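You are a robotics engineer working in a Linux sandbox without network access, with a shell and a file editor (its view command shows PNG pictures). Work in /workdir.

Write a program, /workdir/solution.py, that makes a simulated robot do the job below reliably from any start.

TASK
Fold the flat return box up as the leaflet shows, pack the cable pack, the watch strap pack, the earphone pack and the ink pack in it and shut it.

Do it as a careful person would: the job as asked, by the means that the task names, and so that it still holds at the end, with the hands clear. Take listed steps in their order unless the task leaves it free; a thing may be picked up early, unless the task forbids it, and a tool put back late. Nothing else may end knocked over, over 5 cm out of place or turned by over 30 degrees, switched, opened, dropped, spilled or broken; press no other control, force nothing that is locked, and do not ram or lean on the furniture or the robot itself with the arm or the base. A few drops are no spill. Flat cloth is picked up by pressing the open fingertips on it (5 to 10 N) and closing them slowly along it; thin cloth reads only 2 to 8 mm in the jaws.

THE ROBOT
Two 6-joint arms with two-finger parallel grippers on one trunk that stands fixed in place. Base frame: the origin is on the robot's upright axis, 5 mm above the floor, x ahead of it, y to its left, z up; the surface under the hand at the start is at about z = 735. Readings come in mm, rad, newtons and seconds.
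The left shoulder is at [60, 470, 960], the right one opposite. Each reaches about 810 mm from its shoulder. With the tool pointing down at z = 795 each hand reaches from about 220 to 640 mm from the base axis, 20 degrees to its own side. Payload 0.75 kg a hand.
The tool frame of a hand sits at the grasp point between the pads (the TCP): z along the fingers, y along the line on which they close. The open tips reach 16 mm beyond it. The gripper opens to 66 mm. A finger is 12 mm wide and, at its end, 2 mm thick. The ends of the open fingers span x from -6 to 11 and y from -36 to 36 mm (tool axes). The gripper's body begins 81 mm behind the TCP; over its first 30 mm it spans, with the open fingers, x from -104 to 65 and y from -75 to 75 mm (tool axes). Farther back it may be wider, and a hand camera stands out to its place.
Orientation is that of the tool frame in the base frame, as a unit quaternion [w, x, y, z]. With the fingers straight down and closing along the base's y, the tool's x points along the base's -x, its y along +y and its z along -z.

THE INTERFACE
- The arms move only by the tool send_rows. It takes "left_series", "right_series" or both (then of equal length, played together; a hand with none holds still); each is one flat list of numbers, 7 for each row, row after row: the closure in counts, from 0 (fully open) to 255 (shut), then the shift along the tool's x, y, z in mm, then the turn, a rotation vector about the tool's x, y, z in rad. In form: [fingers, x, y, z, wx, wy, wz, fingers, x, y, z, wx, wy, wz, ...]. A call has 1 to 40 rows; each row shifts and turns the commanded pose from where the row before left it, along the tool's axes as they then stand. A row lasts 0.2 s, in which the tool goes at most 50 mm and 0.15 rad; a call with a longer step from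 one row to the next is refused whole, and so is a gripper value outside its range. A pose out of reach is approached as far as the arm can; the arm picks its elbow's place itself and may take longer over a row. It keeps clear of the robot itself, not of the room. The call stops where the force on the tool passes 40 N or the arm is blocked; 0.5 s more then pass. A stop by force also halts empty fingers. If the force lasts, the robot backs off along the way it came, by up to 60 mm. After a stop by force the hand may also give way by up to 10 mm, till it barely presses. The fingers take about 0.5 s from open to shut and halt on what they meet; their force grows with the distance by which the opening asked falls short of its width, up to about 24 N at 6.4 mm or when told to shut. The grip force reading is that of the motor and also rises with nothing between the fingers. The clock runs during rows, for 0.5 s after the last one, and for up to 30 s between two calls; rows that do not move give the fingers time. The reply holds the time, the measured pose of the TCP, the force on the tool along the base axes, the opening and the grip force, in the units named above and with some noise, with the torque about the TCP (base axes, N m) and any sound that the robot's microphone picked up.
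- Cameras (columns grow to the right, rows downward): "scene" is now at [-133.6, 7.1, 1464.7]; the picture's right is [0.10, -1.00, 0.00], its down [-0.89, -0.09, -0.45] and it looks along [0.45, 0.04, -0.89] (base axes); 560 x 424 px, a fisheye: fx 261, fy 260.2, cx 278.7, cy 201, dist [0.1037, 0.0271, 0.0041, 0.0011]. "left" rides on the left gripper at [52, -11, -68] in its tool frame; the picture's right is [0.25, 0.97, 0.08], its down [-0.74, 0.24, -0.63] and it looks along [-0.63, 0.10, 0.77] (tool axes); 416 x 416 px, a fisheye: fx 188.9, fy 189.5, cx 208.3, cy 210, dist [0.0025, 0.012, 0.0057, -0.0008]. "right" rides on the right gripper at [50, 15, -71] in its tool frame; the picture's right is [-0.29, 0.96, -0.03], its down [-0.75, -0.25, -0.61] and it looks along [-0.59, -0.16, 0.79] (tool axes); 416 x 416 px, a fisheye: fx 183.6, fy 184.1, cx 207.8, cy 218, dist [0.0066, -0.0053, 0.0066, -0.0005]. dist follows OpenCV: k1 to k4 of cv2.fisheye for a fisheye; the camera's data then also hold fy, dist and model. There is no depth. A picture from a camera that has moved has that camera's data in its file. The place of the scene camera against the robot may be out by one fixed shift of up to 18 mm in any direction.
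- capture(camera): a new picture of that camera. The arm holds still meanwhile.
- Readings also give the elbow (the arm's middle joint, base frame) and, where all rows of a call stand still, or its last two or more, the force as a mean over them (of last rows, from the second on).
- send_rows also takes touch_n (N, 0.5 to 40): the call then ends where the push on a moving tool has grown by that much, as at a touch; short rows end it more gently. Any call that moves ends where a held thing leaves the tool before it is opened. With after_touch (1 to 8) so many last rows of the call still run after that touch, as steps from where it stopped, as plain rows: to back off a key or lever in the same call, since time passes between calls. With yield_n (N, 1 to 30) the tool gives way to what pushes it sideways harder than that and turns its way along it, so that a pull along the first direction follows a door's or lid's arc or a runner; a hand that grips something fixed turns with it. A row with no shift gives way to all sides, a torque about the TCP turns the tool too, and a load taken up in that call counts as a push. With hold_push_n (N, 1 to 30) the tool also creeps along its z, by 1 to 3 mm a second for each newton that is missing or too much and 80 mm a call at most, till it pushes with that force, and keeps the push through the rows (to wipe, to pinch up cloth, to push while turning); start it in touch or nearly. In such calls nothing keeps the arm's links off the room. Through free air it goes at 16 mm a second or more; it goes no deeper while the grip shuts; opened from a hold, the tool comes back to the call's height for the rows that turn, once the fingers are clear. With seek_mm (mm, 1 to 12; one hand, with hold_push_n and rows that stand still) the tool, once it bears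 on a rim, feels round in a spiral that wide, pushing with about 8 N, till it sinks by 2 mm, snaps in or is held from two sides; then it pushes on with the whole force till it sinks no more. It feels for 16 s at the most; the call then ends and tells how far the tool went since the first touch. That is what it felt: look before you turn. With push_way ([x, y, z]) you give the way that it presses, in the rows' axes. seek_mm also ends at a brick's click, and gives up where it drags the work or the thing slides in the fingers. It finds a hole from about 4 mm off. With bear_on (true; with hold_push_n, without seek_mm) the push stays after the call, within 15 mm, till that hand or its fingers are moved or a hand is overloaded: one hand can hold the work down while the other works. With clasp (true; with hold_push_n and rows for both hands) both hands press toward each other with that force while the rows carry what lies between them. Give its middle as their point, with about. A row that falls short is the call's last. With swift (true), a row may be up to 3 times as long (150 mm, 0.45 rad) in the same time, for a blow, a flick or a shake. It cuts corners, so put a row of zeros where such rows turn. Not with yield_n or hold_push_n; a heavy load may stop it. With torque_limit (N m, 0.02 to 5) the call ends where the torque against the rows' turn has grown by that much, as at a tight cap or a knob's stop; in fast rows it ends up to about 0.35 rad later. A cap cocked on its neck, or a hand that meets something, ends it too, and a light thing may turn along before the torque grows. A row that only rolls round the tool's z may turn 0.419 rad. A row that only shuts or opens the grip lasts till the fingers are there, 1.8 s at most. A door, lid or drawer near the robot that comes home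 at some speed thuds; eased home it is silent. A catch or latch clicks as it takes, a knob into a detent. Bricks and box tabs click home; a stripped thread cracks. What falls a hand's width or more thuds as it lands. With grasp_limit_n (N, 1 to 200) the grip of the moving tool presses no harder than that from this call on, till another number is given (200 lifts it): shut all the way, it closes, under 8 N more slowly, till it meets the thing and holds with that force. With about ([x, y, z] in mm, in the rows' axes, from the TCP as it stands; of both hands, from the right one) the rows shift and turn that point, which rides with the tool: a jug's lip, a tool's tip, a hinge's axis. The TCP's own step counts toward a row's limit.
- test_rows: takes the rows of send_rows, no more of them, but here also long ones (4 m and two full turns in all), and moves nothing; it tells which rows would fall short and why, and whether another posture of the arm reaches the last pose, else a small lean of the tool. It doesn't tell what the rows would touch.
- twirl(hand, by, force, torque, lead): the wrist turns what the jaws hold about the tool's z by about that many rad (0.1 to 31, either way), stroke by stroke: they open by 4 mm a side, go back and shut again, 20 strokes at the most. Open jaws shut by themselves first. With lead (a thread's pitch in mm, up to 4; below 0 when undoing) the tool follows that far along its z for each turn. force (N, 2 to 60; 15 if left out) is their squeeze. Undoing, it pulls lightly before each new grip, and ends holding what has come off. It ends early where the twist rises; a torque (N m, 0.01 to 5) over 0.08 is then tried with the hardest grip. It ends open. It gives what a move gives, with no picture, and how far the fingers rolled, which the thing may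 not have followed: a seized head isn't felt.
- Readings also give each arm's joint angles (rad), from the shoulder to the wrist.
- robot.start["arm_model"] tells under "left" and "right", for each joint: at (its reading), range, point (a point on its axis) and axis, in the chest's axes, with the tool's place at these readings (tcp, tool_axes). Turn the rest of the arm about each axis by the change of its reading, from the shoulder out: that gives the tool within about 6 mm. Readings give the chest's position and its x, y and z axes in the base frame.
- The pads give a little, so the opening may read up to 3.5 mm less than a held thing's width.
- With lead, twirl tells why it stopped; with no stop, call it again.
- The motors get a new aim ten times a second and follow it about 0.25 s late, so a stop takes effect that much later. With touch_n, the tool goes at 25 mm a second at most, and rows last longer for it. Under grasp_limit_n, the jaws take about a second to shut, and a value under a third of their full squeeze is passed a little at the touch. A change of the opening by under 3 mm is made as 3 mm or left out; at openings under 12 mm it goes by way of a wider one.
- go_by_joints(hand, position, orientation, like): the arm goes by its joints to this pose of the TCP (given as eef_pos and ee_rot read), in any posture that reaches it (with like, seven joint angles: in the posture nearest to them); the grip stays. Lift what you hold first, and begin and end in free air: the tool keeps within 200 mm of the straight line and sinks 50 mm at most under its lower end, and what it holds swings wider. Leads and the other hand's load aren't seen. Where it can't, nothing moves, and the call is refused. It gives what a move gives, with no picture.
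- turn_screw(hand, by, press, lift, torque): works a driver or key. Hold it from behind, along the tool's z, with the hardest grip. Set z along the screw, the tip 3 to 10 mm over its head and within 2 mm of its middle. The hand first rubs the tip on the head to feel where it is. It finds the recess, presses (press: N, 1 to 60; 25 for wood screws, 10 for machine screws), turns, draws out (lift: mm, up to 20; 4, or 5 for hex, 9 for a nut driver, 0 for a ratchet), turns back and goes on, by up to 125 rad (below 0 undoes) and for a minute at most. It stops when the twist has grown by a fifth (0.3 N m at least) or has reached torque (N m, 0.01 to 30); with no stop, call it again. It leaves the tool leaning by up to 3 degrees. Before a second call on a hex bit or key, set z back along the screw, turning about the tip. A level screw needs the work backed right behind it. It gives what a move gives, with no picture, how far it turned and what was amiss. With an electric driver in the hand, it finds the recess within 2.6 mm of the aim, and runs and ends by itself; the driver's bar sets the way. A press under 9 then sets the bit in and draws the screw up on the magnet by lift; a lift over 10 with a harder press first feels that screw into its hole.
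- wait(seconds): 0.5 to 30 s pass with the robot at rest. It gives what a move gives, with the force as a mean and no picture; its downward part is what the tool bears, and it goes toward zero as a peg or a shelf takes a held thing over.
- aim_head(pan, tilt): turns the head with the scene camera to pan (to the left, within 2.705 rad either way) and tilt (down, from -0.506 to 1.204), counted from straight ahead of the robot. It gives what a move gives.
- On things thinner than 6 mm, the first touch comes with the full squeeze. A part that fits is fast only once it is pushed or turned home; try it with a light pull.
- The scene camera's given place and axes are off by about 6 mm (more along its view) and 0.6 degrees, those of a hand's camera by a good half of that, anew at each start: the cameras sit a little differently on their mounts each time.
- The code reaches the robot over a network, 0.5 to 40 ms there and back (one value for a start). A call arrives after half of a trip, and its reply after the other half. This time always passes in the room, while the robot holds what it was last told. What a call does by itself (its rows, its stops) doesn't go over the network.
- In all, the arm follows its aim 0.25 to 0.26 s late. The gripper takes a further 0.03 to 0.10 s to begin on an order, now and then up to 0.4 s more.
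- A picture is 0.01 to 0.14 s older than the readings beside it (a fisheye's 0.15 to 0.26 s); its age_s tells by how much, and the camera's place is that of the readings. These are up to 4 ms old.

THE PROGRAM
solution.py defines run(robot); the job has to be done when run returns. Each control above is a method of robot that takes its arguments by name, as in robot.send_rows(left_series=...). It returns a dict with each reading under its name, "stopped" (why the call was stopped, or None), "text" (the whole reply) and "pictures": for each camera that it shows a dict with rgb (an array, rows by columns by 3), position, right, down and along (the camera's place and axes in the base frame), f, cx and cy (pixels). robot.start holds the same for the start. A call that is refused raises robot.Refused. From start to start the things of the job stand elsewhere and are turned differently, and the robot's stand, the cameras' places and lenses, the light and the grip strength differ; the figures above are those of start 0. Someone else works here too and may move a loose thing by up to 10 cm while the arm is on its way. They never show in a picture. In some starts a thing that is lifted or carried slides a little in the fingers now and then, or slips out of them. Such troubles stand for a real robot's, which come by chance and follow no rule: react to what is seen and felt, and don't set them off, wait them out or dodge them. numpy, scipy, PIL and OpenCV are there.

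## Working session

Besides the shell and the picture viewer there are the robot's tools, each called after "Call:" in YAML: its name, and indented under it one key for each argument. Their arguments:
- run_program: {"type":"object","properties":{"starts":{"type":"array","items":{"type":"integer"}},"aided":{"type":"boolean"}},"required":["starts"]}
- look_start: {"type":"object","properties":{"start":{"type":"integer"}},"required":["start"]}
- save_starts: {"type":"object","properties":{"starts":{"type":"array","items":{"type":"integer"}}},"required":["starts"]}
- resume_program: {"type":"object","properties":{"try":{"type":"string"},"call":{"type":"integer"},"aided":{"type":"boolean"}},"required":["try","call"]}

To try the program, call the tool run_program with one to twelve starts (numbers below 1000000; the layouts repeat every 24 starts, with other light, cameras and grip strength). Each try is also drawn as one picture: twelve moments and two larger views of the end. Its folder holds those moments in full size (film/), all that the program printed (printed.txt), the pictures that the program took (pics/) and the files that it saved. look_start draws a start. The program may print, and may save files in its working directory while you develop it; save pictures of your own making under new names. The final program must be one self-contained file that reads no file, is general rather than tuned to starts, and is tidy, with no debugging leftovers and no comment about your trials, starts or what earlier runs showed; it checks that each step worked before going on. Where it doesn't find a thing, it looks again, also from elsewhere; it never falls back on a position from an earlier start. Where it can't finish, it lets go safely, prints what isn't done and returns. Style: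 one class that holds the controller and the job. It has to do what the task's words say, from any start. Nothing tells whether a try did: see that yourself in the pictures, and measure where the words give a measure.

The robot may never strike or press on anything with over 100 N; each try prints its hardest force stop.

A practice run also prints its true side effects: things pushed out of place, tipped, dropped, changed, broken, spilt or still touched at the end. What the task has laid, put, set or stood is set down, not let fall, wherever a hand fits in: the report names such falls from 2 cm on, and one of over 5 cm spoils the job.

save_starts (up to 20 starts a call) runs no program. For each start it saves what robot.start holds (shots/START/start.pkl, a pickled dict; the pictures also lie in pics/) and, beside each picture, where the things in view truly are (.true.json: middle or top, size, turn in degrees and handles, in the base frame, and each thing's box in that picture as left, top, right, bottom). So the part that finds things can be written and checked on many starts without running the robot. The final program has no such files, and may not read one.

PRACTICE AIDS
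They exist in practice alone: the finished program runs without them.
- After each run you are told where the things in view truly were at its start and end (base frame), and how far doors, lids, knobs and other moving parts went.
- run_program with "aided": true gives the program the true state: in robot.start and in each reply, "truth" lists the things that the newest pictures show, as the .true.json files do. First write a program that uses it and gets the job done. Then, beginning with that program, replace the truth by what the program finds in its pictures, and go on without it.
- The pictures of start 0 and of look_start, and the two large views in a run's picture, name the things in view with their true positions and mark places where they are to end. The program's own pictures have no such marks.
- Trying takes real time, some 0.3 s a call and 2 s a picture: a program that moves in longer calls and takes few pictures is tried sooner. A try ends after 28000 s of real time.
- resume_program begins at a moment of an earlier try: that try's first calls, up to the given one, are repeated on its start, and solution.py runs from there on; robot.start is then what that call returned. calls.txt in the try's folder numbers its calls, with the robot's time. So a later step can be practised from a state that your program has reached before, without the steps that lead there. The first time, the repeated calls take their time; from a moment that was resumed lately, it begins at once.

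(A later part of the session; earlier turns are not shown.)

```bash
cd /workdir && cat src/4*.py src/5*.py
```

```text
    # ---------------------------------------------------------------- the tray

    def move_tray(self, goal, tolerance, packs=()):
        """The left hand slides the tray by its rim, clear of the packs on it, until its middle is at a goal."""
        tried = []
        for attempt in range(4):
            tray, drops, picture = self.find_tray()
            shift = vec(*goal[:2], tray[2]) - tray[:3]
            if norm(shift) < tolerance + 6 * attempt and abs(wrap(goal[3] - tray[3], 180)) < 20:
                return
            require(attempt < 3, "the tray can't be moved")
            taken = np.vstack([tray[:3], *tried] + [border(self.footprint(picture, pack, tray, 140)[0]) for pack in packs])
            swing = turn(UP, np.clip(wrap(goal[3] - tray[3], 180), -40, 40))
            options = []
            for point, side in zip(border(tray, -4), np.repeat(range(4), 9)):
                across = turn(UP, tray[3] + 90 * side) @ EX
                grasp = Aim(vec(*point[:2], self.state[BOX_Z] + TRAY_FLOOR + 2), leaning(across), 30 if packs else 50)
                aims = [grasp, Aim(tray[:3] + shift + swing @ (grasp.tip - tray[:3]), swing @ grasp.axes, 0)]
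                ease = min(.08, self.ease(LEFT, aligned(aims, self.way_round(LEFT, aims))))
                lever = norm(np.cross(point - tray[:3], unit(shift)))
                options.append((min(32, norm(taken - point).min()) + 50 * min(.4, drops[side]) + 300 * ease - .12 * lever, aims))
            grasp, end = max(options, key=lambda option: option[0])[1]
            tried.append(grasp.tip)
            self.fly(LEFT, grasp._replace(tip=grasp.tip + 22 * UP), end)
            self.go(LEFT, grasp, step=6, pressing=True)
            if self.grip(LEFT, 0) > .8:
                self.go(LEFT, end, step=10, holding=.8, pressing=True)
            self.let_go(LEFT)

    def make_room(self):
        """Slides the tray out of the box's way, to where the left hand reaches all of it."""
        tray = self.tray = self.find_tray()[0]
        corners = border(tray, 0, (-.5,))
        shift = vec(min(0, max(325 - tray[0], 470 - corners[:, 0].max())), max(0, RELAY[1] + 42 - corners[:, 1].min()))
        if shift[1] > 5 or norm(corners[:, :2] - self.shoulder[LEFT][:2]).max() > 615:
            self.move_tray(tray + np.r_[shift, np.zeros(4)], 8, PACKS)

    def tray_clearance(self):
        """By how much the box is clear of the place where the tray stood."""
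        return border(self.tray, 0, (-.5,))[:, 1].min() - self.outline(self.state, ZERO)[:, 1].max()

    def push_box_away(self):
        """The open fingers steer the shut box away from the table's edge and from the tray's old place."""
        def pushing(angle, ahead):
            swing = turn(UP, angle)
            return self.at(pivot + swing @ (vec(0, ahead - WALL_Y - 8, 22) - pivot), swing @ leaning(EX), WIDE)

        pivot, bend = -220 * EX, np.clip(wrap(-123 - self.state[BOX_YAW]), 0, 60)
        straight = 50 - min(40, bend)
        aims = [pushing(0, -20), *(pushing(angle, 0) for angle in np.linspace(0, bend, 10)), pushing(bend, straight)]
        self.fly(RIGHT, *aims)
        self.go(RIGHT, *aims, pushing(bend, straight - 15))
        self.state[BOX_X:BOX_YAW] = self.place(pivot + turn(UP, bend) @ (straight * EY - pivot))
        self.state[BOX_YAW] += bend

    # ---------------------------------------------------------------- packing

    def over(self, hand, block, height, gap):
        """The aim with the fingers across a pack's width; it leans where it is far out or close to the trunk."""
        back = (self.shoulder[hand] - block[:3]) * (1, 1, 0)
        lean = np.clip((norm(back) - 575) / 3.5, 0, 20) * unit(back) + np.clip((270 - block[0]) / 1.6, 0, 35) * EX
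        return Aim(block[:3] + height * UP, leaning(turn(UP, block[3]) @ EX, lean), gap)

    def picker(self, block):
        """The hand that is to take a pack from where it lies, with the other hand out of its way."""
        hand, other = HANDS if norm(block[:2] - self.shoulder[RIGHT][:2]) < 560 else HANDS[::-1]
        self.park(other)
        return hand

    def seek(self, pack, around, from_afar):
        if from_afar:
            self.park(*HANDS)
            return self.footprint(self.capture(SCENE), pack, around, 260)[0]
        hand = self.picker(around)
        self.overlook(hand, vec(*around[:2], self.state[BOX_Z]), 260)
        return self.recognise(self.capture(hand), pack, around, 200)[0]

    def hover(self, pack, guess):
        """Brings a hand squarely over a pack, and tells the hand and the pack's footprint."""
        block = guess
        for attempt in range(4):
            for _ in range(3):
                hand = self.picker(block)
                near = norm(self.aim[hand].tip[:2] - block[:2]) < 100
                self.fly(hand, self.over(hand, block, HOVER, WIDE), height=HOVER if near or hand == LEFT else None)
                last, (block, clearness) = block, self.recognise(self.capture(hand), pack, block, 110)
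                if clearness < .05:
                    break
                if clearness > .09 and norm(block[:2] - last[:2]) < 10 and abs(wrap(block[3] - last[3], 180)) < 15:
                    return hand, block
            block = self.seek(pack, guess, attempt % 2 == 0)
        raise RuntimeError(f"the {pack.name} isn't to be seen")

    def berth(self, pack, block, outward=0):
        """A pack's place in the box, which leaves room for the fingers and for the lid's wings and flap."""
        x, y = np.multiply(pack.corner, (66 + outward - block[5] / 2, 44 + outward - block[4] / 2))
        return vec(*self.place(vec(x, y + 2, CARD)), self.state[BOX_YAW] + 90, *block[4:])

    def transfer(self, hand, block, goal, room):
        """Takes a pack with a light grip and sets it down at a goal."""
        self.fly(hand, self.over(hand, block, 32, block[4] + room), height=32)
        self.go(hand, self.over(hand, block, GRIP_HEIGHT, block[4] + room), step=6)
        require(self.pose(hand)[0][2] < block[2] + GRIP_HEIGHT + 5, "a finger is blocked")
        width = self.grip(hand, 0, grasp_limit_n=8)
        require(abs(width - block[4]) < 8, "it isn't in the fingers")
        self.fly(hand, self.over(hand, goal, GRIP_HEIGHT + 8, 0), height=HOVER if hand == RIGHT else 38, holding=width - 6)
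        self.go(hand, self.over(hand, goal, GRIP_HEIGHT, 0), step=3, holding=width - 6)
        self.grip(hand, width + 7)
        self.go(hand, self.over(hand, goal, HOVER, width + 7), step=12, grasp_limit_n=200)

    def stow(self, pack, block):
        """Only the right hand reaches into the box, so the left hand passes it the packs that lie too far."""
        for attempt in range(10):
            hand, block = self.hover(pack, block)
            goal = self.berth(pack, block)
            miss = block - self.berth(pack, block, 2.5)
            if np.abs(miss[:3] @ self.heading())[:2].max() < 6 + attempt / 2 and abs(wrap(miss[3], 180)) < 8 + attempt:
                return block
            if hand == LEFT:
                goal = vec(*RELAY, block[2] - TRAY_FLOOR, 90, *block[4:])
            try:
                self.transfer(hand, block, goal, (14, 10, 20)[attempt % 3])
                block = vec(*goal[:2], block[2], *goal[3:])
            except self.troubles as trouble:
                print(f"{pack.name}: {trouble}")
                self.let_go(hand)
                lost_at = self.pose(hand)[0]
                if hand == RIGHT:
                    self.survey()
                block = self.seek(pack, lost_at, False)
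        raise RuntimeError(f"the {pack.name} can't be put in the box")

    def pack_all(self):
        for pack in PACKS:
            block = self.seek(pack, vec(*RELAY) + (30, 120), True)
            self.survey()
            self.stow(pack, block)

    # ---------------------------------------------------------------- the lid

    def tuck_lid(self):
        """The right hand spans back wall and lid and lowers the lid, while the left guides the flap in."""
        def pushing(wall, lid, reach, clear):
            return self.at(lid_point(wall, lid, reach, -clear), leaning(EY, 55 * EY), WIDE, -1)

        def spanning(lid):
            heel = vec(0, WALL_Y + CARD / 2, 38)
            point = min((lid_point(90, lid, reach, -CARD / 2) for reach in np.arange(40, 70, .25)),
                        key=lambda point: abs(norm(point - heel) - WIDE))
            return point, leaning(EY, bearing(heel[1] - point[1], point[2] - heel[2]) * EY), WIDE

        def guiding(lid, flap, clear=2.5):
            return beyond(EY, (WALL, 90), (LID, 90 + lid), (25, 90 + lid + flap), (clear, lid + flap)), guide, 0

        def steer(**paths):
            """Plays both hands' paths, and then makes up for most of what the card has pushed them off by."""
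            self.play({hand: [self.at(point + lack[hand], axes, gap, -1) for point, axes, gap in path]
                       for hand, path in paths.items()})
            for hand, path in paths.items():
                lack[hand] = np.clip(lack[hand] + .7 * (path[-1][0] - self.fingertip(hand, -EY)), -15, 15)
            y, z = (self.fingertip(RIGHT, -EY) - lid_point(90, 90, 0, -CARD / 2))[1:]
            return bearing(z, -y)

        self.hold_front_wall(55)
        guide, lack = self.heading().T @ self.aim[LEFT].axes, dict.fromkeys(HANDS, ZERO)
        low = min(39, self.fold("back wall") + 3)
        raising = [pushing(*stage) for stage in ((low, 0, 110, 16), (60, 0, 100, 6), (75, 0, 70, 4), (85, 5, 56, 4), (90, 33, 55, 3))]
        self.fly(RIGHT, pushing(low - 3, 0, 135, 27), *raising, self.at(*spanning(90), -1), height=220)
        self.go(RIGHT, *raising, step=6)
        steer(right=[spanning(lid) for lid in range(42, 61, 3)])
        self.go(LEFT, self.shifted(LEFT, ZERO), self.at(vec(0, -70, 54), guide), self.at(vec(0, -100, 54), guide))
        for _ in range(3):
            angle = steer(right=[spanning(66)])
        self.go(LEFT, self.at(vec(0, -100, 80), guide), self.at(*guiding(angle, 62, 12)))
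        self.settle(LEFT)
        steer(left=[guiding(angle, 62, 8)] + [guiding(angle, flap) for flap in range(62, 111, 8)], right=[spanning(66)])
        for lids in ((66,), (68, 70, 72), (73, 75, 77)):
            steer(left=[guiding(lid, 109) for lid in lids], right=list(map(spanning, lids)))
        tucked = any(steer(right=[spanning(79), spanning(82)]) > 80 for _ in range(3))
        self.go(LEFT, self.at(vec(0, -90, 58), guide))
        require(tucked, "the flap doesn't go in")
        require(steer(right=list(map(spanning, (85, 88, 89, 89)))) > 83, "the lid is blocked")

    def press_shut(self):
        """Presses the lid's edge and the double wall beside it flush."""
        def pressed(height, push=0):
            return self.at(vec(0, -64, height), leaning(EX), WIDE, force=-push * UP)

        self.fly(RIGHT, pressed(60))
        self.go(RIGHT, pressed(49), pressed(48, 26), step=4, rest=10, pressing=True)
        self.go(RIGHT, pressed(49), pressed(60))

    def shut(self):
        def tuck(attempt):
            try:
                self.tuck_lid()
            finally:
                self.expect(("back wall", "lid"), (50, 40))
                self.park(LEFT)

        self.park(LEFT)
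        self.survey()
        self.bend("lid", 82, 91, tuck, others={"back wall": 88, "flap": 88}, focus=130 * EY)
        self.press_shut()

    # ---------------------------------------------------------------- the job

    def prepare(self):
        self.find_box()
        for hand in HANDS:
            self.calibrate(hand)
        self.make_room()
        self.park(LEFT)
        self.survey()

    def finish(self):
        for _ in range(3):
            self.push_box_away()
            self.survey()
            if self.outline(self.state, ZERO)[:, 0].min() > SURE_TABLE and self.tray_clearance() > 10:
                break
        self.press_shut()
        self.move_tray(self.tray, 22)
        self.survey({"lid": 91}, 130 * EY)
        self.park(*HANDS)
        require(self.fold("lid") > 80, "the lid has come open")

    def withdraw(self):
        for hand in HANDS:
            with suppress(*self.troubles):
                self.let_go(hand)
        with suppress(*self.troubles):
            if self.tray is not None and self.tray_clearance() > 0:
                self.move_tray(self.tray, 22, PACKS)
        with suppress(*self.troubles):
            self.park(*HANDS)

    def work(self):
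        """Takes the steps in the leaflet's order; if one fails for good, tells which are left."""
        steps = [("finding the box", self.prepare), ("folding the sides", self.fold_sides),
                 ("folding the front", self.fold_front), ("folding the back and the lid", self.fold_back),
                 ("packing", self.pack_all), ("shutting the lid", self.shut), ("tidying up", self.finish)]
        for index, (_, step) in enumerate(steps):
            try:
                step()
            except self.troubles as trouble:
                self.withdraw()
                print(f"Stopped because {trouble}. Not done:", ", ".join(name for name, _ in steps[index:]))
                return
        print("The box is folded, packed and shut.")


def run(robot):
    BoxPacker(robot).work()
```

```bash
cd /workdir && cat src/0*.py src/1*.py; cat full.py; cat last.sh; cat dev/dbg.py
```

```text
"""Folds the flat return box, puts the four packs in it and shuts it.

Lengths are mm, forces N, joint angles rad and all other angles degrees.
The box frame lies under the middle of the base: x to the right side, y to the lid, z up.
"""
import re
from collections import namedtuple
from contextlib import suppress

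import cv2
import numpy as np
from scipy.ndimage import map_coordinates
from scipy.spatial.transform import Rotation

RIGHT, LEFT, SCENE = "right", "left", "scene"
HANDS = (RIGHT, LEFT)
MIRROR = {RIGHT: 1, LEFT: -1}
EX, EY, UP = np.eye(3)
ZERO = np.zeros(3)

# The gripper: fingertips beyond the TCP, widest opening, and points of its body from the fingertips.
TIP, WIDE = 16.0, 66.0
BODY = np.array([(0, 0, 0), (0, 0, -50), (-104, 20, -105), (-104, -20, -105), (70, 0, -90),
                 (0, 75, -97), (0, -75, -97), (0, 0, -150), (0, 0, -216)], float)
CAMERA = np.array([50, 0, -87.0])
JOINTS = [0, 1, 3, 4, 5, 6]
STIFFNESS = np.array([70, 320, 227, 25, 130, 10.0])  # N m / rad
FRICTION = np.array([2.5, 9.5, 9.5, 5, 3, 3.5]) / 1000  # rad by which a joint trails its command

# What a hand is to do: the point between its fingertips, its axes, its opening and its push.
Aim = namedtuple("Aim", "tip axes gap force", defaults=(ZERO,))
Panel = namedtuple("Panel", "parent hinge out outline")

CARD = 3.0
SIDE_X, WALL_Y, EAR_Y, LID_X = 86.5, 69.0, 65.6, 82.2
WALL, WALL_TOP, LID = 45.2, 6.5, 127.8


def cut_blank():
    """The panels of the flat blank, each after the panel that it is hinged on."""
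    def whole(half):
        return half + [(-x, y) for x, y in half[::-1]]

    panels = {
        "base": (None, (0, 0), (0, 1), whole([(86.5, -69), (86.5, 69)])),
        "front wall": ("base", (0, -69), (0, -1), whole([(87.7, -114.2), (87.7, -69)])),
        "wall top": ("front wall", (0, -114.2), (0, -1), whole([(83.5, -120.7), (83.5, -114.2)])),
        "inner wall": ("wall top", (0, -120.7), (0, -1), whole(
            [(31, -165.3), (33, -168.3), (62, -168.3), (64, -165.3), (80.5, -165.3), (83.2, -120.7)])),
        "back wall": ("base", (0, 69), (0, 1), whole([(86.5, 69), (86.5, 114.2)])),
        "lid": ("back wall", (0, 114.2), (0, 1), whole([(82.2, 114.2), (82.2, 242)])),
        "flap": ("lid", (0, 242), (0, 1), whole([(77.5, 242), (65.3, 279)])),
    }
    pairs = {
        "side": ("base", (86.5, 0), (1, 0), [(86.5, -65.6), (131.5, -65.6), (131.5, 65.6), (86.5, 65.6)]),
        "front ear": ("side", (110, -65.6), (0, -1),
                      [(89.3, -65.6), (89.3, -125.4), (120.3, -125.4), (129.6, -106), (129.7, -65.6)]),
        "back ear": ("side", (110, 65.6), (0, 1),
                     [(129.7, 65.6), (129.6, 98.5), (120.3, 118.3), (89.3, 118.3), (89.3, 65.6)]),
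        "wing": ("lid", (82.2, 180), (1, 0), [(82.2, 120), (90, 123), (97, 127.5), (103, 134),
                                              (111.3, 146), (119, 161), (119, 221), (82.2, 235.5)]),
    }
    for name, (parent, hinge, out, outline) in pairs.items():
        for side, sign in MIRROR.items():
            flip = np.array([sign, 1])
            panels[f"{side} {name}"] = (f"{side} side" if parent == "side" else parent,
                                        hinge * flip, out * flip, (outline * flip)[::sign])
    return {name: Panel(parent, np.r_[hinge, CARD / 2], np.r_[out, 0.0], np.array(outline, float))
            for name, (parent, hinge, out, outline) in panels.items()}


PANELS = cut_blank()
NAMES = list(PANELS)
FRONT, SPRUNG_BACK = ("front wall", "wall top", "inner wall"), (52, 38, 71)

# The estimate that all pictures refine. For an arm: joint offsets, shift and tilt of its base,
# shift and turn of its camera. Then the scene camera's shift and turn, the box and its folds.
SLOTS = {RIGHT: slice(0, 17), LEFT: slice(17, 34), SCENE: slice(34, 40)}
BOX_X, BOX_Y, BOX_Z, BOX_YAW = range(40, 44)
FOLD = {name: 44 + i for i, name in enumerate(NAMES[1:])}
ARM_DOUBT = [.03, .02, .02, .06, .04, .06, 5, 5, 2, .008, .008, 2.5, 2.5, 2.5, .004, .004, .004]
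FIRST_DOUBT = 2 * ARM_DOUBT + [10] * 3 + [.008] * 3 + [30, 30, 15, 10] + [.2] * len(FOLD)
DRIFT = {BOX_X: 8, BOX_Y: 8, BOX_YAW: 3}

# Places in the base frame: the middle of the right arm's part of the table, where the hands wait,
# and where the box is put (x, y, yaw) so that the arms reach the part that is folded next.
TABLE, TABLE_Z = (400, -260), 738
PARKED = {RIGHT: (340, -470, 960), LEFT: (300, 270, 960)}
TURNING_SITE, SIDE_SITE, FRONT_SITE = (345, -300, -10), (430, -300, -10), (365, -305, 10)
LATCH_SITE, BACK_SITE = (340, -190, -95), (322, -148, -168)
FREE_TABLE, RELAY = ((165, -520, 0), (630, 20, 2000)), (330, 0)
SURE_TABLE = 285  # the table's near edge lies short of this x

TRAY, TRAY_HEIGHT, TRAY_FLOOR = (183, 245), 12, 4
GRIP_HEIGHT, HOVER = 8, 68

# A pack's colour is log(red / green) and log(green / blue), counted from grey; GREY is counted from the card.
Pack = namedtuple("Pack", "name colour size corner")
GREY = (-.15, -.27)
PACKS = (Pack("cable pack", (-.9, .6), (36, 67), (-1, 1)), Pack("watch strap pack", (.5, .9), (32, 71), (1, -1)),
         Pack("earphone pack", (-.5, -.55), (42, 52), (1, 1)), Pack("ink pack", (.37, -.68), (38, 53), (-1, -1)))


def vec(*values):
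    return np.array(values, float)


def norm(v):
    return np.linalg.norm(v, axis=-1)


def unit(v):
    return v / (norm(v)[..., None] + 1e-12)


def sin(angle):
    return np.sin(np.radians(angle))


def cos(angle):
    return np.cos(np.radians(angle))


def bearing(x, y):
    return np.degrees(np.arctan2(y, x))


def wrap(angle, period=360):
    return (angle + period / 2) % period - period / 2


def rotation(vector):
    return cv2.Rodrigues(np.asarray(vector, float))[0]


def rotation_vector(matrix):
    return Rotation.from_matrix(matrix).as_rotvec()


def turn(axis, angle):
    return rotation(axis * np.radians(angle))


def tool(along, closing):
    """Tool axes from the way that the fingers point and the line on which they close."""
    z = unit(along)
    y = unit(closing - z * (z @ closing))
    return np.c_[np.cross(y, z), y, z]


def leaning(closing, lean=ZERO):
    """Tool axes with the fingers down and the gripper leaning along `lean` by its length in degrees."""
    return tool(-unit(lean) * sin(norm(lean)) - UP * cos(norm(lean)), closing)


def flipped(aim):
    return aim._replace(axes=aim.axes * (-1, -1, 1))


def aligned(aims, last):
    """The aims, each with the gripper the same way round as in the one before."""
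    result = []
    for aim in aims:
        last = aim if np.sum((aim.axes * last.axes)[:, :2]) > 0 else flipped(aim)
        result.append(last)
    return result


def rising(angle, out=EY):
    return out * cos(angle) + UP * sin(angle)


def beyond(out, *links):
    """The end of a chain of panels (length, angle to the table) on the front or the back of the base."""
    return out * WALL_Y + CARD / 2 * UP + sum(length * rising(angle, out) for length, angle in links)


def lid_point(wall, lid, reach, inward=0):
    return beyond(EY, (WALL, wall), (reach, wall + lid), (inward, wall + lid + 90))


def grid(reach, step):
    """Level points around the origin, as an image."""
    ticks = np.arange(-reach, reach + 1, step, dtype=float)
    return np.stack(np.meshgrid(ticks, ticks, [0.], indexing="ij"), -1)[:, :, 0]


def project(picture, points):
    """Pixels of points that are given in the axes of a fisheye camera."""
    radius = np.hypot(points[..., 0], points[..., 1]) + 1e-9
    angle = np.arctan2(radius, points[..., 2])
    scale = angle * np.polyval([*picture["dist"][::-1], 1], angle ** 2) / radius
    return points[..., :2] * scale[..., None] * (picture["f"], picture["fy"]) + (picture["cx"], picture["cy"])


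def sample(image, pixels):
    return map_coordinates(image, [pixels[..., 1], pixels[..., 0]], order=1)


def climb(score, start, spreads):
    """Searches some slots of a vector for the best score near its start, in ever smaller strides."""
    values, best = start, score(start)
    for stride in (2, 1, .5, .25):
        for _ in range(6):
            before = best
            for slot, spread in spreads.items():
                for sign in (1, -1):
                    trial = values.copy()
                    trial[slot] += sign * stride * spread
                    value = score(trial) - sum(((trial[k] - start[k]) / spreads[k]) ** 2 for k in spreads)
                    if value > best:
                        values, best = trial, value
                        break
            if best == before:
                break
    return values


def border(block, margin=0, along=(-.4, -.3, -.2, -.1, 0, .1, .2, .3, .4)):
    """Points along the four sides of a level rectangle (x, y, z, yaw, width, length)."""
    points = vec(*[turn(UP, side) @ (.5, part, 0) for side in (0, 90, 180, 270) for part in along])
    return block[:3] + points * (block[4] + 2 * margin, block[5] + 2 * margin, 0) @ turn(UP, block[3]).T


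def find_rectangle(level, places, size, margin):
    """The rectangle of about some size around which a map falls off most, and by how much on each side."""
    def cells(block, out):
        return (border(block, out) - places[0, 0])[:, 1::-1] / step

    def drops(block, out):
        return (sample(level, cells(block, -out)) - sample(level, cells(block, out))).reshape(4, -1).mean(1)

    def stretched(change):
        ahead, behind = change[:2], change[2:4]
        return block + np.r_[turn(UP, block[3])[:, :2] @ (ahead - behind) / 2, change[4], ahead + behind]

    step = norm(places[0, 1] - places[0, 0])
    half = int((norm(size) / 2 + 2 * margin) / step)
    found = []
    for yaw in range(0, 180, 5):
        block, kernel = vec(*places[half, half], yaw, *size), np.zeros((2 * half + 1, 2 * half + 1))
        for sign in (1, -1):
            np.add.at(kernel.T, tuple(np.int32(cells(block, -sign * margin) + .5).T), sign)
        fit = cv2.filter2D(level, -1, kernel)[half:-half, half:-half]
        found.append((fit.max(), vec(*places[half:-half, half:-half].reshape(-1, 3)[fit.argmax()], yaw, *size)))
    block = max(found, key=lambda pair: pair[0])[1]
    for out in (.65 * margin, .35 * margin):
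        block = stretched(climb(lambda trial: 150 * drops(stretched(trial), out).mean(), np.zeros(5),
                                dict(enumerate(4 * [.8 * margin] + [3]))))
    return block, drops(block, margin / 2)


def require(condition, complaint):
    if not condition:
        raise RuntimeError(complaint)


class BoxPacker:
    """The controller of both arms, what the cameras know of the box, and the job."""

    def __init__(self, robot):
        self.robot = robot
        self.reply = robot.start
        self.state = np.zeros(len(FIRST_DOUBT))
        self.state[BOX_Z] = TABLE_Z
        self.doubt = np.diag(np.square(FIRST_DOUBT))
        self.troubles = RuntimeError, robot.Refused
        self.hues, self.faces, self.heard, self.tray = {}, {}, "", None
        self.measure_arms()
        self.trace_outlines()
        self.lead = {hand: np.zeros((2, 6)) for hand in HANDS}
        self.way = {hand: np.zeros(6) for hand in HANDS}
        self.wanted = {hand: self.joints(hand) for hand in HANDS}
        self.driven = dict(self.wanted)
        self.aim = {hand: Aim(*self.pose(hand), WIDE) for hand in HANDS}
        self.command = {hand: self.reading(hand) for hand in HANDS}
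    # ---------------------------------------------------------------- kinematics

    def measure_arms(self):
        models = self.reply["arm_model"]
        self.shoulder = {hand: np.add(models[hand]["point"][1], self.reply["chest position"]) for hand in HANDS}
        model = models[RIGHT]
        upper, fore, hand = np.diff([model["point"][i] for i in (1, 3, 5)] + [model["tcp"]], axis=0)
        self.links = norm(upper), norm(fore), norm(hand) + TIP
        self.crank = model["at"][3] - np.arccos(unit(upper) @ unit(fore))
        self.limits = np.array(model["range"])[JOINTS]

    def chain(self, hand, q):
        """Fingertip, tool axes, and a point and the axis of each joint, for an arm without errors."""
        sign = MIRROR[hand]
        plane = rotation(UP * sign * q[0])
        fore = plane @ rotation(EY * (q[1] + q[2])) @ rotation(UP * sign * q[3])
        axes = fore @ rotation(EY * q[4]) @ rotation(UP * sign * q[5])
        shoulder = self.shoulder[hand]
        elbow = shoulder + self.links[0] * plane @ vec(np.sin(q[1] + self.crank), 0, np.cos(q[1] + self.crank))
        wrist = elbow + self.links[1] * fore[:, 2]
        return (wrist + self.links[2] * axes[:, 2], axes, np.array([shoulder, shoulder, elbow, wrist, wrist, wrist]),
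                np.array([sign * UP, plane[:, 1], plane[:, 1], sign * fore[:, 2], fore[:, 1], sign * axes[:, 2]]))

    def forward(self, hand, q, errors):
        """Where the fingertips and the tool axes truly are at these joint readings."""
        tip, axes = self.chain(hand, q + errors[:6])[:2]
        tilt = rotation([*errors[9:11], 0])
        return self.shoulder[hand] + errors[6:9] + tilt @ (tip - self.shoulder[hand]), tilt @ axes

    def inverse(self, hand, aim):
        """The joint readings at which the hand truly meets an aim; out of reach, the arm is straight."""
        errors, sign = self.state[SLOTS[hand]], MIRROR[hand]
        upper, fore, length = self.links
        tilt = rotation([*errors[9:11], 0])
        axes = tilt.T @ aim.axes
        wrist = tilt.T @ (aim.tip - self.shoulder[hand] - errors[6:9]) - length * axes[:, 2]
        swing = np.arctan2(wrist[1], wrist[0])
        bend = np.arccos(np.clip((wrist @ wrist - upper ** 2 - fore ** 2) / (2 * upper * fore), -1, 1))
        pitch = np.arccos(unit(wrist)[2]) - np.arctan2(fore * np.sin(bend), upper + fore * np.cos(bend))
        rest = (rotation(UP * swing) @ rotation(EY * (pitch + bend))).T @ axes
        return vec(sign * swing, pitch - self.crank, bend + self.crank, sign * np.arctan2(rest[1, 2], rest[0, 2]),
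                   np.arccos(np.clip(rest[2, 2], -1, 1)), sign * np.arctan2(rest[2, 1], -rest[2, 0])) - errors[:6]

    def reading(self, hand):
        w, x, y, z = self.reply[f"{hand}_ee_rot"]
        axes = Rotation.from_quat([x, y, z, w]).as_matrix()
        return Aim(self.reply[f"{hand}_eef_pos"] + TIP * axes[:, 2], axes, self.gap(hand))

    def gap(self, hand):
        return self.reply[f"{hand}_finger_gap"]

    def joints(self, hand):
        """The joint readings, refined by the finer reading of the tool's place."""
        q = np.array(self.reply[f"{hand}_joint angles"])[JOINTS]
        tip, axes, points, ways = self.chain(hand, q)
        tcp = tip - TIP * axes[:, 2]
        slope = np.cross(ways, tcp - points)
        return q + np.linalg.solve(slope @ slope.T + 180 ** 2 * np.eye(6), slope @ (self.reply[f"{hand}_eef_pos"] - tcp))

    def pose(self, hand):
        return self.forward(hand, self.joints(hand), self.state[SLOTS[hand]])

    def ease(self, hand, aims):
        """How freely an arm passes through some aims; below zero it doesn't."""
        q = np.unwrap([self.inverse(hand, aim) for aim in aims], axis=0)
< truncated lines 342-404 >
...*rotation_vector(old.axes.T @ new.axes)]
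        return [float(number) for number in numbers]

    def anchor(self, hand):
        """Commands an arm to where it is, for a pose out of reach leaves its command unknown."""
        with suppress(self.robot.Refused):
            self.call("go_by_joints", hand=hand, position=self.reply[f"{hand}_eef_pos"],
                      orientation=self.reply[f"{hand}_ee_rot"], like=self.reply[f"{hand}_joint angles"])

    def send(self, todo, holding, pushing, options):
        """Sends rows of commands, and tells what kept the hands from ending them, if anything.

        Card that gives way in the jaws stops a call like a lost load, so the rows are taken up again,
        unless the opening is now less than that of what the hand was `holding`.
        A hand that is `pushing` down on purpose and is stopped by force goes on more lightly.
        """
        stops = 0
        while all(todo.values()):
            rows = {hand: [self.command[hand]] for hand in todo}
            for commands in zip(*todo.values()):
                pairs = list(zip(rows.values(), commands))
                parts = max(self.steps_needed(done[-1], new, 46, .148) for done, new in pairs)
                for done, new in pairs:
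                    done += self.between(done[-1], new, parts)
            reply = self.call("send_rows", **options,
                              **{f"{hand}_series": self.series(hand, rows[hand][1:41]) for hand in rows})
            if not reply["stopped"] and "out of reach" not in reply["text"]:
                todo = {hand: rows[hand][41:] for hand in rows}
                continue
            for hand in () if reply["stopped"] else HANDS:
                self.anchor(hand)
            row = re.search(r"row (\d+)", reply["text"])
            todo = {hand: done[int(row[1]) + 1 if row else 41:] or done[-1:] for hand, done in rows.items()}
            todo = {hand: todo.get(hand, [self.command[hand]] * max(map(len, todo.values()))) for hand in HANDS}
            self.command = {hand: self.reading(hand)._replace(gap=todo[hand][0].gap) for hand in HANDS}
            overloaded = [hand for hand in pushing if f"({hand} hand): the force" in reply["text"]]
            for hand in overloaded:
                todo[hand] = [command._replace(tip=command.tip + 2.5 * UP) for command in todo[hand]]
            if reply["stopped"] and not overloaded and "left the tool" not in reply["text"]:
                return "a hand ran into something"
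            if any(self.gap(hand) < least for hand, least in holding.items()):
                return "it slipped from the fingers"
            stops += 1 + len(overloaded)
            if stops > 7:
                return "a hand doesn't get where it should"
        return None

    def play(self, paths, holding=-1, pressing=False, **options):
        """Plays a path of aims for one hand or both; only `pressing` may end short of it."""
        count = max(map(len, paths.values()))
        todo = {hand: [self.compensate(hand, aim) for aim in aligned(path + path[-1:] * count, self.aim[hand])[:count]]
                for hand, path in paths.items()}
        pushing = [hand for hand in HANDS if any(aim.force[2] < -10 for aim in paths.get(hand, [self.aim[hand]]))]
        complaint = self.send(todo, dict.fromkeys(paths, holding), pushing, options)
        if complaint or any(norm(self.pose(hand)[0] - self.aim[hand].tip) > 30 for hand in paths):
            for hand in paths:
                self.wanted[hand], self.aim[hand] = self.joints(hand), Aim(*self.pose(hand), self.command[hand].gap)
            require(pressing, complaint or "a hand is held back")

    def go(self, hand, *aims, step=8, rest=0, **options):
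        path = self.line(hand, aims, step)
        self.play({hand: path + path[-1:] * rest}, **options)

    def shifted(self, hand, shift):
        aim = self.aim[hand]
        return Aim(aim.tip + shift, aim.axes, aim.gap)

    def grip(self, hand, gap, **options):
        self.go(hand, self.aim[hand]._replace(gap=gap), rest=1, **options)
        return self.gap(hand)

    def settle(self, hand, tolerance=1.0):
        """In free air: learns by how much the joints trail their commands, and makes up for it."""
        for _ in range(2):
            if norm(self.pose(hand)[0] - self.aim[hand].tip) < tolerance:
                return
            short = np.clip(self.wanted[hand] - self.joints(hand), -.015, .015)
            way = self.way[hand]
            self.lead[hand] += (.65 + .15 * np.outer((-1, 1), np.sign(way))) * short * (np.abs(way) > .9)
            self.lead[hand] = np.clip(self.lead[hand], -.02, .02)
            self.way[hand] = np.where(np.abs(short) > .001, np.sign(short), way)
            self.go(hand, self.aim[hand])

    def travel(self, hand, aim, height=None):
        """Rises above the box, swings across by the joints and comes straight down on an aim."""
        start = self.shifted(hand, ZERO)
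        level = self.state[BOX_Z] + (height or max(90, self.box_height() + 45))
        first, last = (end._replace(tip=vec(*end.tip[:2], max(end.tip[2], level))) for end in (start, aim))
        path = self.line(hand, [start, self.shifted(hand, 4 * UP), first], 25) if start.tip[2] < level else [start]
        q0, q1 = self.inverse(hand, first), self.inverse(hand, last)
        for q in np.linspace(q0, q1, int(np.max(np.abs(q1 - q0) / [.07, .07, .09, .1, .1, .13])) + 2)[1:]:
            tip, axes = self.forward(hand, q, self.state[SLOTS[hand]])
            path.append(Aim(vec(*tip[:2], max(tip[2], level)), axes, aim.gap))
        return path + self.between(last, aim, self.steps_needed(last, aim, 15, .11))

    def fly(self, hand, aim, *later, height=None, **options):
        """Travels to an aim, the way round that suits the later aims too."""
        first = self.way_round(hand, [aim, *later])
        require(self.ease(hand, aligned([aim, *later], first)) > -.1, f"the {hand} arm doesn't reach there")
        self.play({hand: self.travel(hand, first, height)}, **options)
        self.settle(hand)

    def park(self, *hands):
        paths = {hand: self.travel(hand, Aim(vec(*PARKED[hand]), leaning(EY), self.aim[hand].gap))
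                 for hand in hands if norm(self.aim[hand].tip - PARKED[hand]) > 1}
        if paths:
            self.play(paths)

    def pause(self, seconds):
        self.call("wait", seconds=seconds)

    # ---------------------------------------------------------------- the box frame

    def origin(self):
        return self.state[BOX_X:BOX_YAW]

    def heading(self):
        return turn(UP, self.state[BOX_YAW])

    def place(self, point):
        return self.origin() + self.heading() @ point

    def fold(self, name):
        return self.state[FOLD[name]]

    def expect(self, names, angles):
        self.state[[FOLD[name] for name in names]] = angles

    def at(self, point, axes, gap=0., finger=0, ask=None, force=ZERO):
        """An aim in the box frame: the fingertip on the tool's +y or -y side, or their middle, at a point.

        The fingers are expected to stand `gap` apart; with `ask` they are told another opening, to squeeze.
        """
        return Aim(self.place(point - axes[:, 1] * finger * gap / 2), self.heading() @ axes,
                   gap if ask is None else ask, self.heading() @ force)

    def fingertip(self, hand, side=ZERO):
        """Where the fingertip on that side is in the box frame."""
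        tip, axes = self.pose(hand)
        closing = axes[:, 1] @ self.heading()
        return (tip - self.origin()) @ self.heading() + closing * np.sign(closing @ side) * self.gap(hand) / 2

import sys; sys.path.insert(0,'/workdir/dev')
from dbg import *
def run(robot):
    c=D(robot); c.verbose=['pinch_up']; c.watch=['left side','right side','inner wall']
    c.steps('prepare','fold_sides','fold_front','fold_back','pack_all','shut','finish')
#!/bin/bash
for d in $(ls -d /workdir/runs/$(ls /workdir/runs | tail -1 | cut -c1-3)_*); do echo "== $(basename $d)"; sed 's/\.0\b//g; s/\([0-9]\)\.\([] ]\)/\1\2/g; s/,//g; s/-0\b\([^.]\)/0\1/g' $d/out.txt | tr -s ' ' | grep -E "${2:-.}" | tail -${1:-100}; done
import pickle,traceback,time,builtins,sol
from sol import *
np.set_printoptions(precision=1,suppress=True,linewidth=200)
SHORT={n:''.join(w[0] for w in n.split()) for n in FOLD}; SHORT.update({'lid':'lid','flap':'flap'})
def tname(n): return 'flat return box '+n.replace('wing','lid wing').replace('flap','lid flap')
def overlay(c,p,state,sc=1.5):
    im=cv2.resize(p['rgb'][:,:,::-1].copy(),None,fx=sc,fy=sc,interpolation=cv2.INTER_CUBIC)
    o,P,px,w,sl=c.contour(p,state); m,f=c.find_edges(p,px,w,3)
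    for a,mm,ff in zip(px,m,f): cv2.circle(im,tuple(np.int32((a+.5)*sc*8-4)),8,(0,255,0) if ff and abs(mm)<1 else (0,0,255) if ff else (255,0,255),-1,cv2.LINE_AA,3)
    return im
RAW=('rgb','f','fy','cx','cy','dist','camera','mount','joints')
class D(BoxPacker):
    verbose=(); side=ZERO; heard=''
    def __init__(s,robot,state=None):
        s.out=open('out.txt','w'); sol.print=s.say; s.n=0; s.T={}; s.fresh={}
        if state: s.robot=robot; s.reply=robot.start; s.__dict__.update(pickle.load(open(f'/workdir/runs/{state[0]}/state_{state[1]}.pkl','rb')))
        else: super().__init__(robot)
        s.hues={k:(list(v)+[105])[:4] for k,v in s.hues.items()}; s.troubles=RuntimeError,robot.Refused; s.__dict__.setdefault('faces',{}); s.split=0; s.watch=(); s.side=ZERO
    def dump(s): return {k:v for k,v in s.__dict__.items() if k not in('robot','reply','out','verbose','troubles','tr','bend')}
    def mark(s,tag=''): pickle.dump(s.dump(),open(f'state_{s.n}.pkl','wb')); tag and s.say('MARK',s.n,tag,int(s.reply['time_s']))
    def say(s,*a): builtins.print(*a,file=s.out,flush=True)
    def where(s): return [f.name for f in traceback.extract_stack() if f.filename.endswith('sol.py')]
    def call(s,control,**k):
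        s.n+=1; r=super().call(control,**k)
        if 'truth' in r: s.fresh={t['name']:t for t in r['truth']}; s.T.update(s.fresh)
        w=s.where(); tag=([x for x in w if x not in('play','go','fly','grip','<lambda>','settle','pause')] or [''])[-1]
        if control in('send_rows','wait'):
            for l in r['text'].split('\n'):
                if not l.startswith(('left_','right_','time','chest','head','stops so far','left joints allow','right joints allow')): s.say('  >>',s.n,tag,l.replace('; the commanded pose is now the measured one','').replace('the held thing left the tool','LEFT')[:130])
            if set(w)&set(s.verbose) and 'settle' not in w:
                for h in HANDS:
                    if h+'_series' in k: s.say('   ',s.n,tag,h[0],s.fingertip(h,s.side),'e',((s.pose(h)[0]-s.aim[h].tip)@s.heading()).round(),'g',s.gap(h),round(r[h+'_finger_force']),'F',(r[h+'_contact_force']@s.heading()).round(),s.tr(s.watch))
        return r
    watch=(); split=0
    def play(s,paths,**k):
        n=max(map(len,paths.values())); w=s.where()
        if not(s.split and set(w)&set(s.verbose)) or {'fly','park','overlook'}&set(w): return super().play(paths,**k)
        for i in range(0,n,s.split): super().play({h:p[i:i+s.split] or p[-1:] for h,p in paths.items()},**k)
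    def compensate(s,h,aim):
        r=super().compensate(h,aim); q=s.driven[h]; m=np.minimum(s.limits[:,1]-q,q-s.limits[:,0]); m[2]=min(m[2],(q[2]-s.crank)/4); m[4]=min(m[4],q[4]/4)
        if m.min()<.035:
            key=(h,int(m.argmin()),[x for x in s.where() if x not in('play','go','fly','grip','<lambda>','settle','<listcomp>','<dictcomp>')][-1]); T=s.__dict__.setdefault('tight',{}); T[key]=min(T.get(key,9),round(float(m.min()),3))
        return r
    def tr(s,names): return ' '.join('%s%s'%(SHORT[n],'%.0f'%s.fresh[tname(n)]['now'] if tname(n) in s.fresh else '?') for n in names)
    def truebox(s):
        T=s.fresh; b=T.get('flat return box')
        if not b: return None
        a=b['yaw']
        for u,v,k in(('right side','left side',0),('flap','front wall',90),('back wall','front wall',90)):
            if tname(u) in T and tname(v) in T: a=bearing(*np.subtract(T[tname(u)]['pivot'],T[tname(v)]['pivot'])[:2])-k; break
        return vec(*b['centre'],a)-(0,0,1.5,0)
    def update(s,pictures,state,spreads):
        before=(s.state.copy(),s.doubt.copy(),np.array(state),spreads); ag=s.agreement; res=[]
        s.agreement=lambda p,st:res.append((ag(p,st),st)) or res[-1][0]
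        ok=super().update(pictures,state,spreads); del s.agreement; (a,b),st=res[np.argmax([r[0][0]-3*r[0][1]-.3*np.abs(r[1]-before[0])[44:].sum() for r in res])]
        s.quality='%d/%d'%(a,b); w=s.where()
        if not ok: s.say('  BAD',s.n,w[-1],s.quality)
        if 'calibrate' not in w or not ok:
            for p in pictures: cv2.imwrite(f'p{s.n:04d}_{p["camera"]}.jpg',overlay(s,p,st))
        pickle.dump((before,[{k:p[k] for k in RAW if k in p} for p in pictures],s.fresh,s.hues,s.shoulder,s.links,s.crank),open(f'u{s.n:04d}.pkl','wb'))
        return ok
    def survey(s,folds=(),*a,**k):
        super().survey(folds,*a,**k); s.report(folds)
    def glance(s,*a): r=super().glance(*a); s.say('glance',end='') if 0 else 0; s.report(()); return r
    def report(s,folds):
        s.mark(); t=s.truebox(); e=''
        if t is not None:
            d=s.state[40:44]-t; d[3]=wrap(d[3]); s.__dict__.setdefault('off',d); e=' '.join('%.0f'%x for x in(d-s.off)[[0,1,3]])
        out=[]
        for n in FOLD:
            tv=s.fresh.get(tname(n),{}).get('now')
            if n in dict(folds) or tv is not None and abs(tv-s.fold(n))>4: out.append('%s=%.0f'%(SHORT[n],s.fold(n))+('(%.0f)'%tv if tv is not None else ''))
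        s.say(s.n,'%ds'%s.reply['time_s'],s.state[[40,41,43]].round(),'e',e,s.quality,*out)
    def steps(s,*names):
        try:
            for n in names:
                n() if callable(n) else getattr(s,n)(); s.mark(n if isinstance(n,str) else 'x')
        except Exception as e:
            s.say('FAIL',s.n,repr(e),[(f.name,f.lineno) for f in traceback.extract_tb(e.__traceback__)][-5:]); s.mark()
        s.say('TIGHT',s.__dict__.get('tight'))
    def footprint(s,p,pack,around,reach,*g):
        b,q=super().footprint(p,pack,around,reach,*g); t=s.fresh.get(pack.name); e=''
        if t: e='e %.0f %.0f a%.0f s%.0f %.0f'%(*(b[:2]-t['centre'][:2]-s.__dict__.get('off',ZERO)[:2]),wrap(b[3]-t['yaw']-90*(t['size'][0]>t['size'][1]),180),*(b[4:]-sorted(t['size'][:2])))
        pickle.dump(([({k:p[k] for k in RAW if k in p},s.state.copy(),pack.name,p['camera'],s.fresh,(around,reach))],s.hues,s.shoulder,s.links,s.crank),open(f'k{s.n:04d}.pkl','wb'))
        if 'stow' in s.verbose or q<.2 and p['camera']!=SCENE or q<.06: s.say('  ',s.n,pack.name[:5],p['camera'][0],b[[0,1,3,4,5]].round(),'q%.2f'%q,e)
        return b,q
    def stow(s,pack,block):
        b=super().stow(pack,block); s.mark(); s.say(s.n,'%ds'%s.reply['time_s'],pack.name[:5],((b[:3]-s.origin())@s.heading())[:2].round(),b[4:].round()); return b
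```

```bash
cd /workdir && ls runs | tail -8; cat solution.py; ./last.sh 40 | cut -c1-170; sed -n 60,135p src/1_arms.py
```

```text
147_start156
147_start58
148_start106
149_start103
150_start103
151_start103
152_start103
153_start103
import sys; sys.path.insert(0,'/workdir/dev')
from dbg import *
def run(robot):
    c=D(robot,('147_start103',537)); c.verbose=['tuck_lid']; c.watch=['back wall','lid','flap']
    tr=c.tr; c.tr=lambda w:tr(w)+' '+str(c.fresh.get('flat return box',{}).get('centre'))
    go=c.go
    def g(h,*a,**k):
        c.split=4 if len(a)==5 and h==RIGHT else 0
        go(h,*a,**k)
        if c.split: raise Exception('end')
    c.go=g; c.dump=lambda:{}
    def old(lean):
        stop=vec(0,-72,38); c.park(RIGHT); guide=c.lean_away(stop,55); c.fly(LEFT,c.at(stop-15*EY,guide),height=70); c.go(LEFT,c.at(stop,guide))
    c.hold_front_wall=old
    c.steps('tuck_lid')
== 153_start103
 538 send r [ 33.8 317.7 218.2] e [-5 -3 4] g 65.8 0 F [-3 0 0] bw38 lid0 flap69 [316 -143 745]
 539 send l [ 32 -222.2 73.9] e [ 32 -135 36] g 0 25 F [ 1 -2 0] bw? lid0 flap69 [316 -143 745]
FAIL 539 RuntimeError('a hand is held back') [('old' 13) ('fly' 503) ('play' 37) ('play' 461) ('require' 255)]
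TIGHT None
    def pose(self, hand):
        return self.forward(hand, self.joints(hand), self.state[SLOTS[hand]])

    def ease(self, hand, aims):
        """How freely an arm passes through some aims; below zero it doesn't."""
        q = np.unwrap([self.inverse(hand, aim) for aim in aims], axis=0)
        body = np.array([aim.tip + BODY @ aim.axes.T for aim in aims])
        other = self.aim[LEFT if hand == RIGHT else RIGHT]
        apart = norm(body[:, :, None] - (other.tip + BODY @ other.axes.T))
        margins = [self.limits[:, 1] - q - .03, q - self.limits[:, 0] - .03, (q[:, 2] - .45) / 2,
                   np.minimum(q[:, 4] - .25, (2.1 - np.abs(q[:, 3])) / 4),
                   (norm(body[:, -1, :2] - self.shoulder[hand][:2]) - 170) / 200,
                   np.maximum(body[..., 0] - 165, body[..., 2] - 865) / 150, (apart - 60) / 300]
        return min(.3, *(np.min(margin) for margin in margins)) - .005 * np.abs(q[:, 5]).max()

    def way_round(self, hand, aims):
        """The first of some aims, with the gripper that way round in which the arm passes them all best."""
        return max((aims[0], flipped(aims[0])), key=lambda first: self.ease(hand, aligned(aims, first)))

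    # ---------------------------------------------------------------- motion

    def call(self, control, **arguments):
        reply = getattr(self.robot, control)(**arguments)
        if "time_s" in reply:
            self.reply = reply
        self.heard += "".join(re.findall("heard:(.*)", reply["text"]))
        return reply

    def compensate(self, hand, aim):
        """The command under which the soft joints come to rest at an aim and press with its force."""
        q = self.inverse(hand, aim)
        require(np.abs(q - self.wanted[hand]).max() < 1.2, f"the {hand} wrist would have to flip")
        tip, axes, points, ways = self.chain(hand, q)
        torque = np.cross(ways, tip - points) @ aim.force / 1000
        masses = .81 * points[2] + .6 * points[3] + .6 * (tip - 116 * axes[:, 2]) - 2.01 * points[1]
        load = 9.81e-3 * norm(masses[:2]) - torque[1]
        back, ahead = self.lead[hand] + [-FRICTION, FRICTION]
        back[1] -= max(0, .0028 * load - FRICTION[1])
        driven = q + torque / STIFFNESS
        self.way[hand] = np.clip(self.way[hand] + (driven - self.driven[hand]) / .001, -1, 1)
        self.wanted[hand], self.driven[hand], self.aim[hand] = q, driven, aim
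        lead = back + (ahead - back) * (self.way[hand] + 1) / 2
        return Aim(*self.chain(hand, np.clip(driven + lead, *(self.limits + (.005, -.005)).T))[:2], aim.gap)

    @staticmethod
    def steps_needed(start, end, step, swing):
        angle = norm(rotation_vector(start.axes.T @ end.axes))
        return int(max(norm(end.tip - start.tip) / step, angle / swing, norm(end.force - start.force) / 8.5)) + 1

    @staticmethod
    def between(start, end, count):
        swing = rotation_vector(start.axes.T @ end.axes)
        return [Aim(start.tip + (end.tip - start.tip) * part, start.axes @ rotation(swing * part),
                    start.gap + (end.gap - start.gap) * part, start.force + (end.force - start.force) * part)
                for part in np.arange(1, count + 1) / count]

    def line(self, hand, aims, step=8):
        """A row of aims, at most `step` apart, from the hand's last aim through the given ones."""
        path = [self.aim[hand]]
        for aim in aligned(aims, path[0]):
            path += self.between(path[-1], aim, self.steps_needed(path[-1], aim, step, .11))
        return path[1:]

    def series(self, hand, commands):
        numbers = []
        for new in commands:
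            old, self.command[hand] = self.command[hand], new
            shift = old.axes.T @ (new.tip - old.tip - TIP * (new.axes - old.axes)[:, 2])
            numbers += [np.clip(255 * (1 - new.gap / WIDE), 0, 255), *shift, *rotation_vector(old.axes.T @ new.axes)]
        return [float(number) for number in numbers]

    def anchor(self, hand):
        """Commands an arm to where it is, for a pose out of reach leaves its command unknown."""
        with suppress(self.robot.Refused):
            self.call("go_by_joints", hand=hand, position=self.reply[f"{hand}_eef_pos"],
                      orientation=self.reply[f"{hand}_ee_rot"], like=self.reply[f"{hand}_joint angles"])
```

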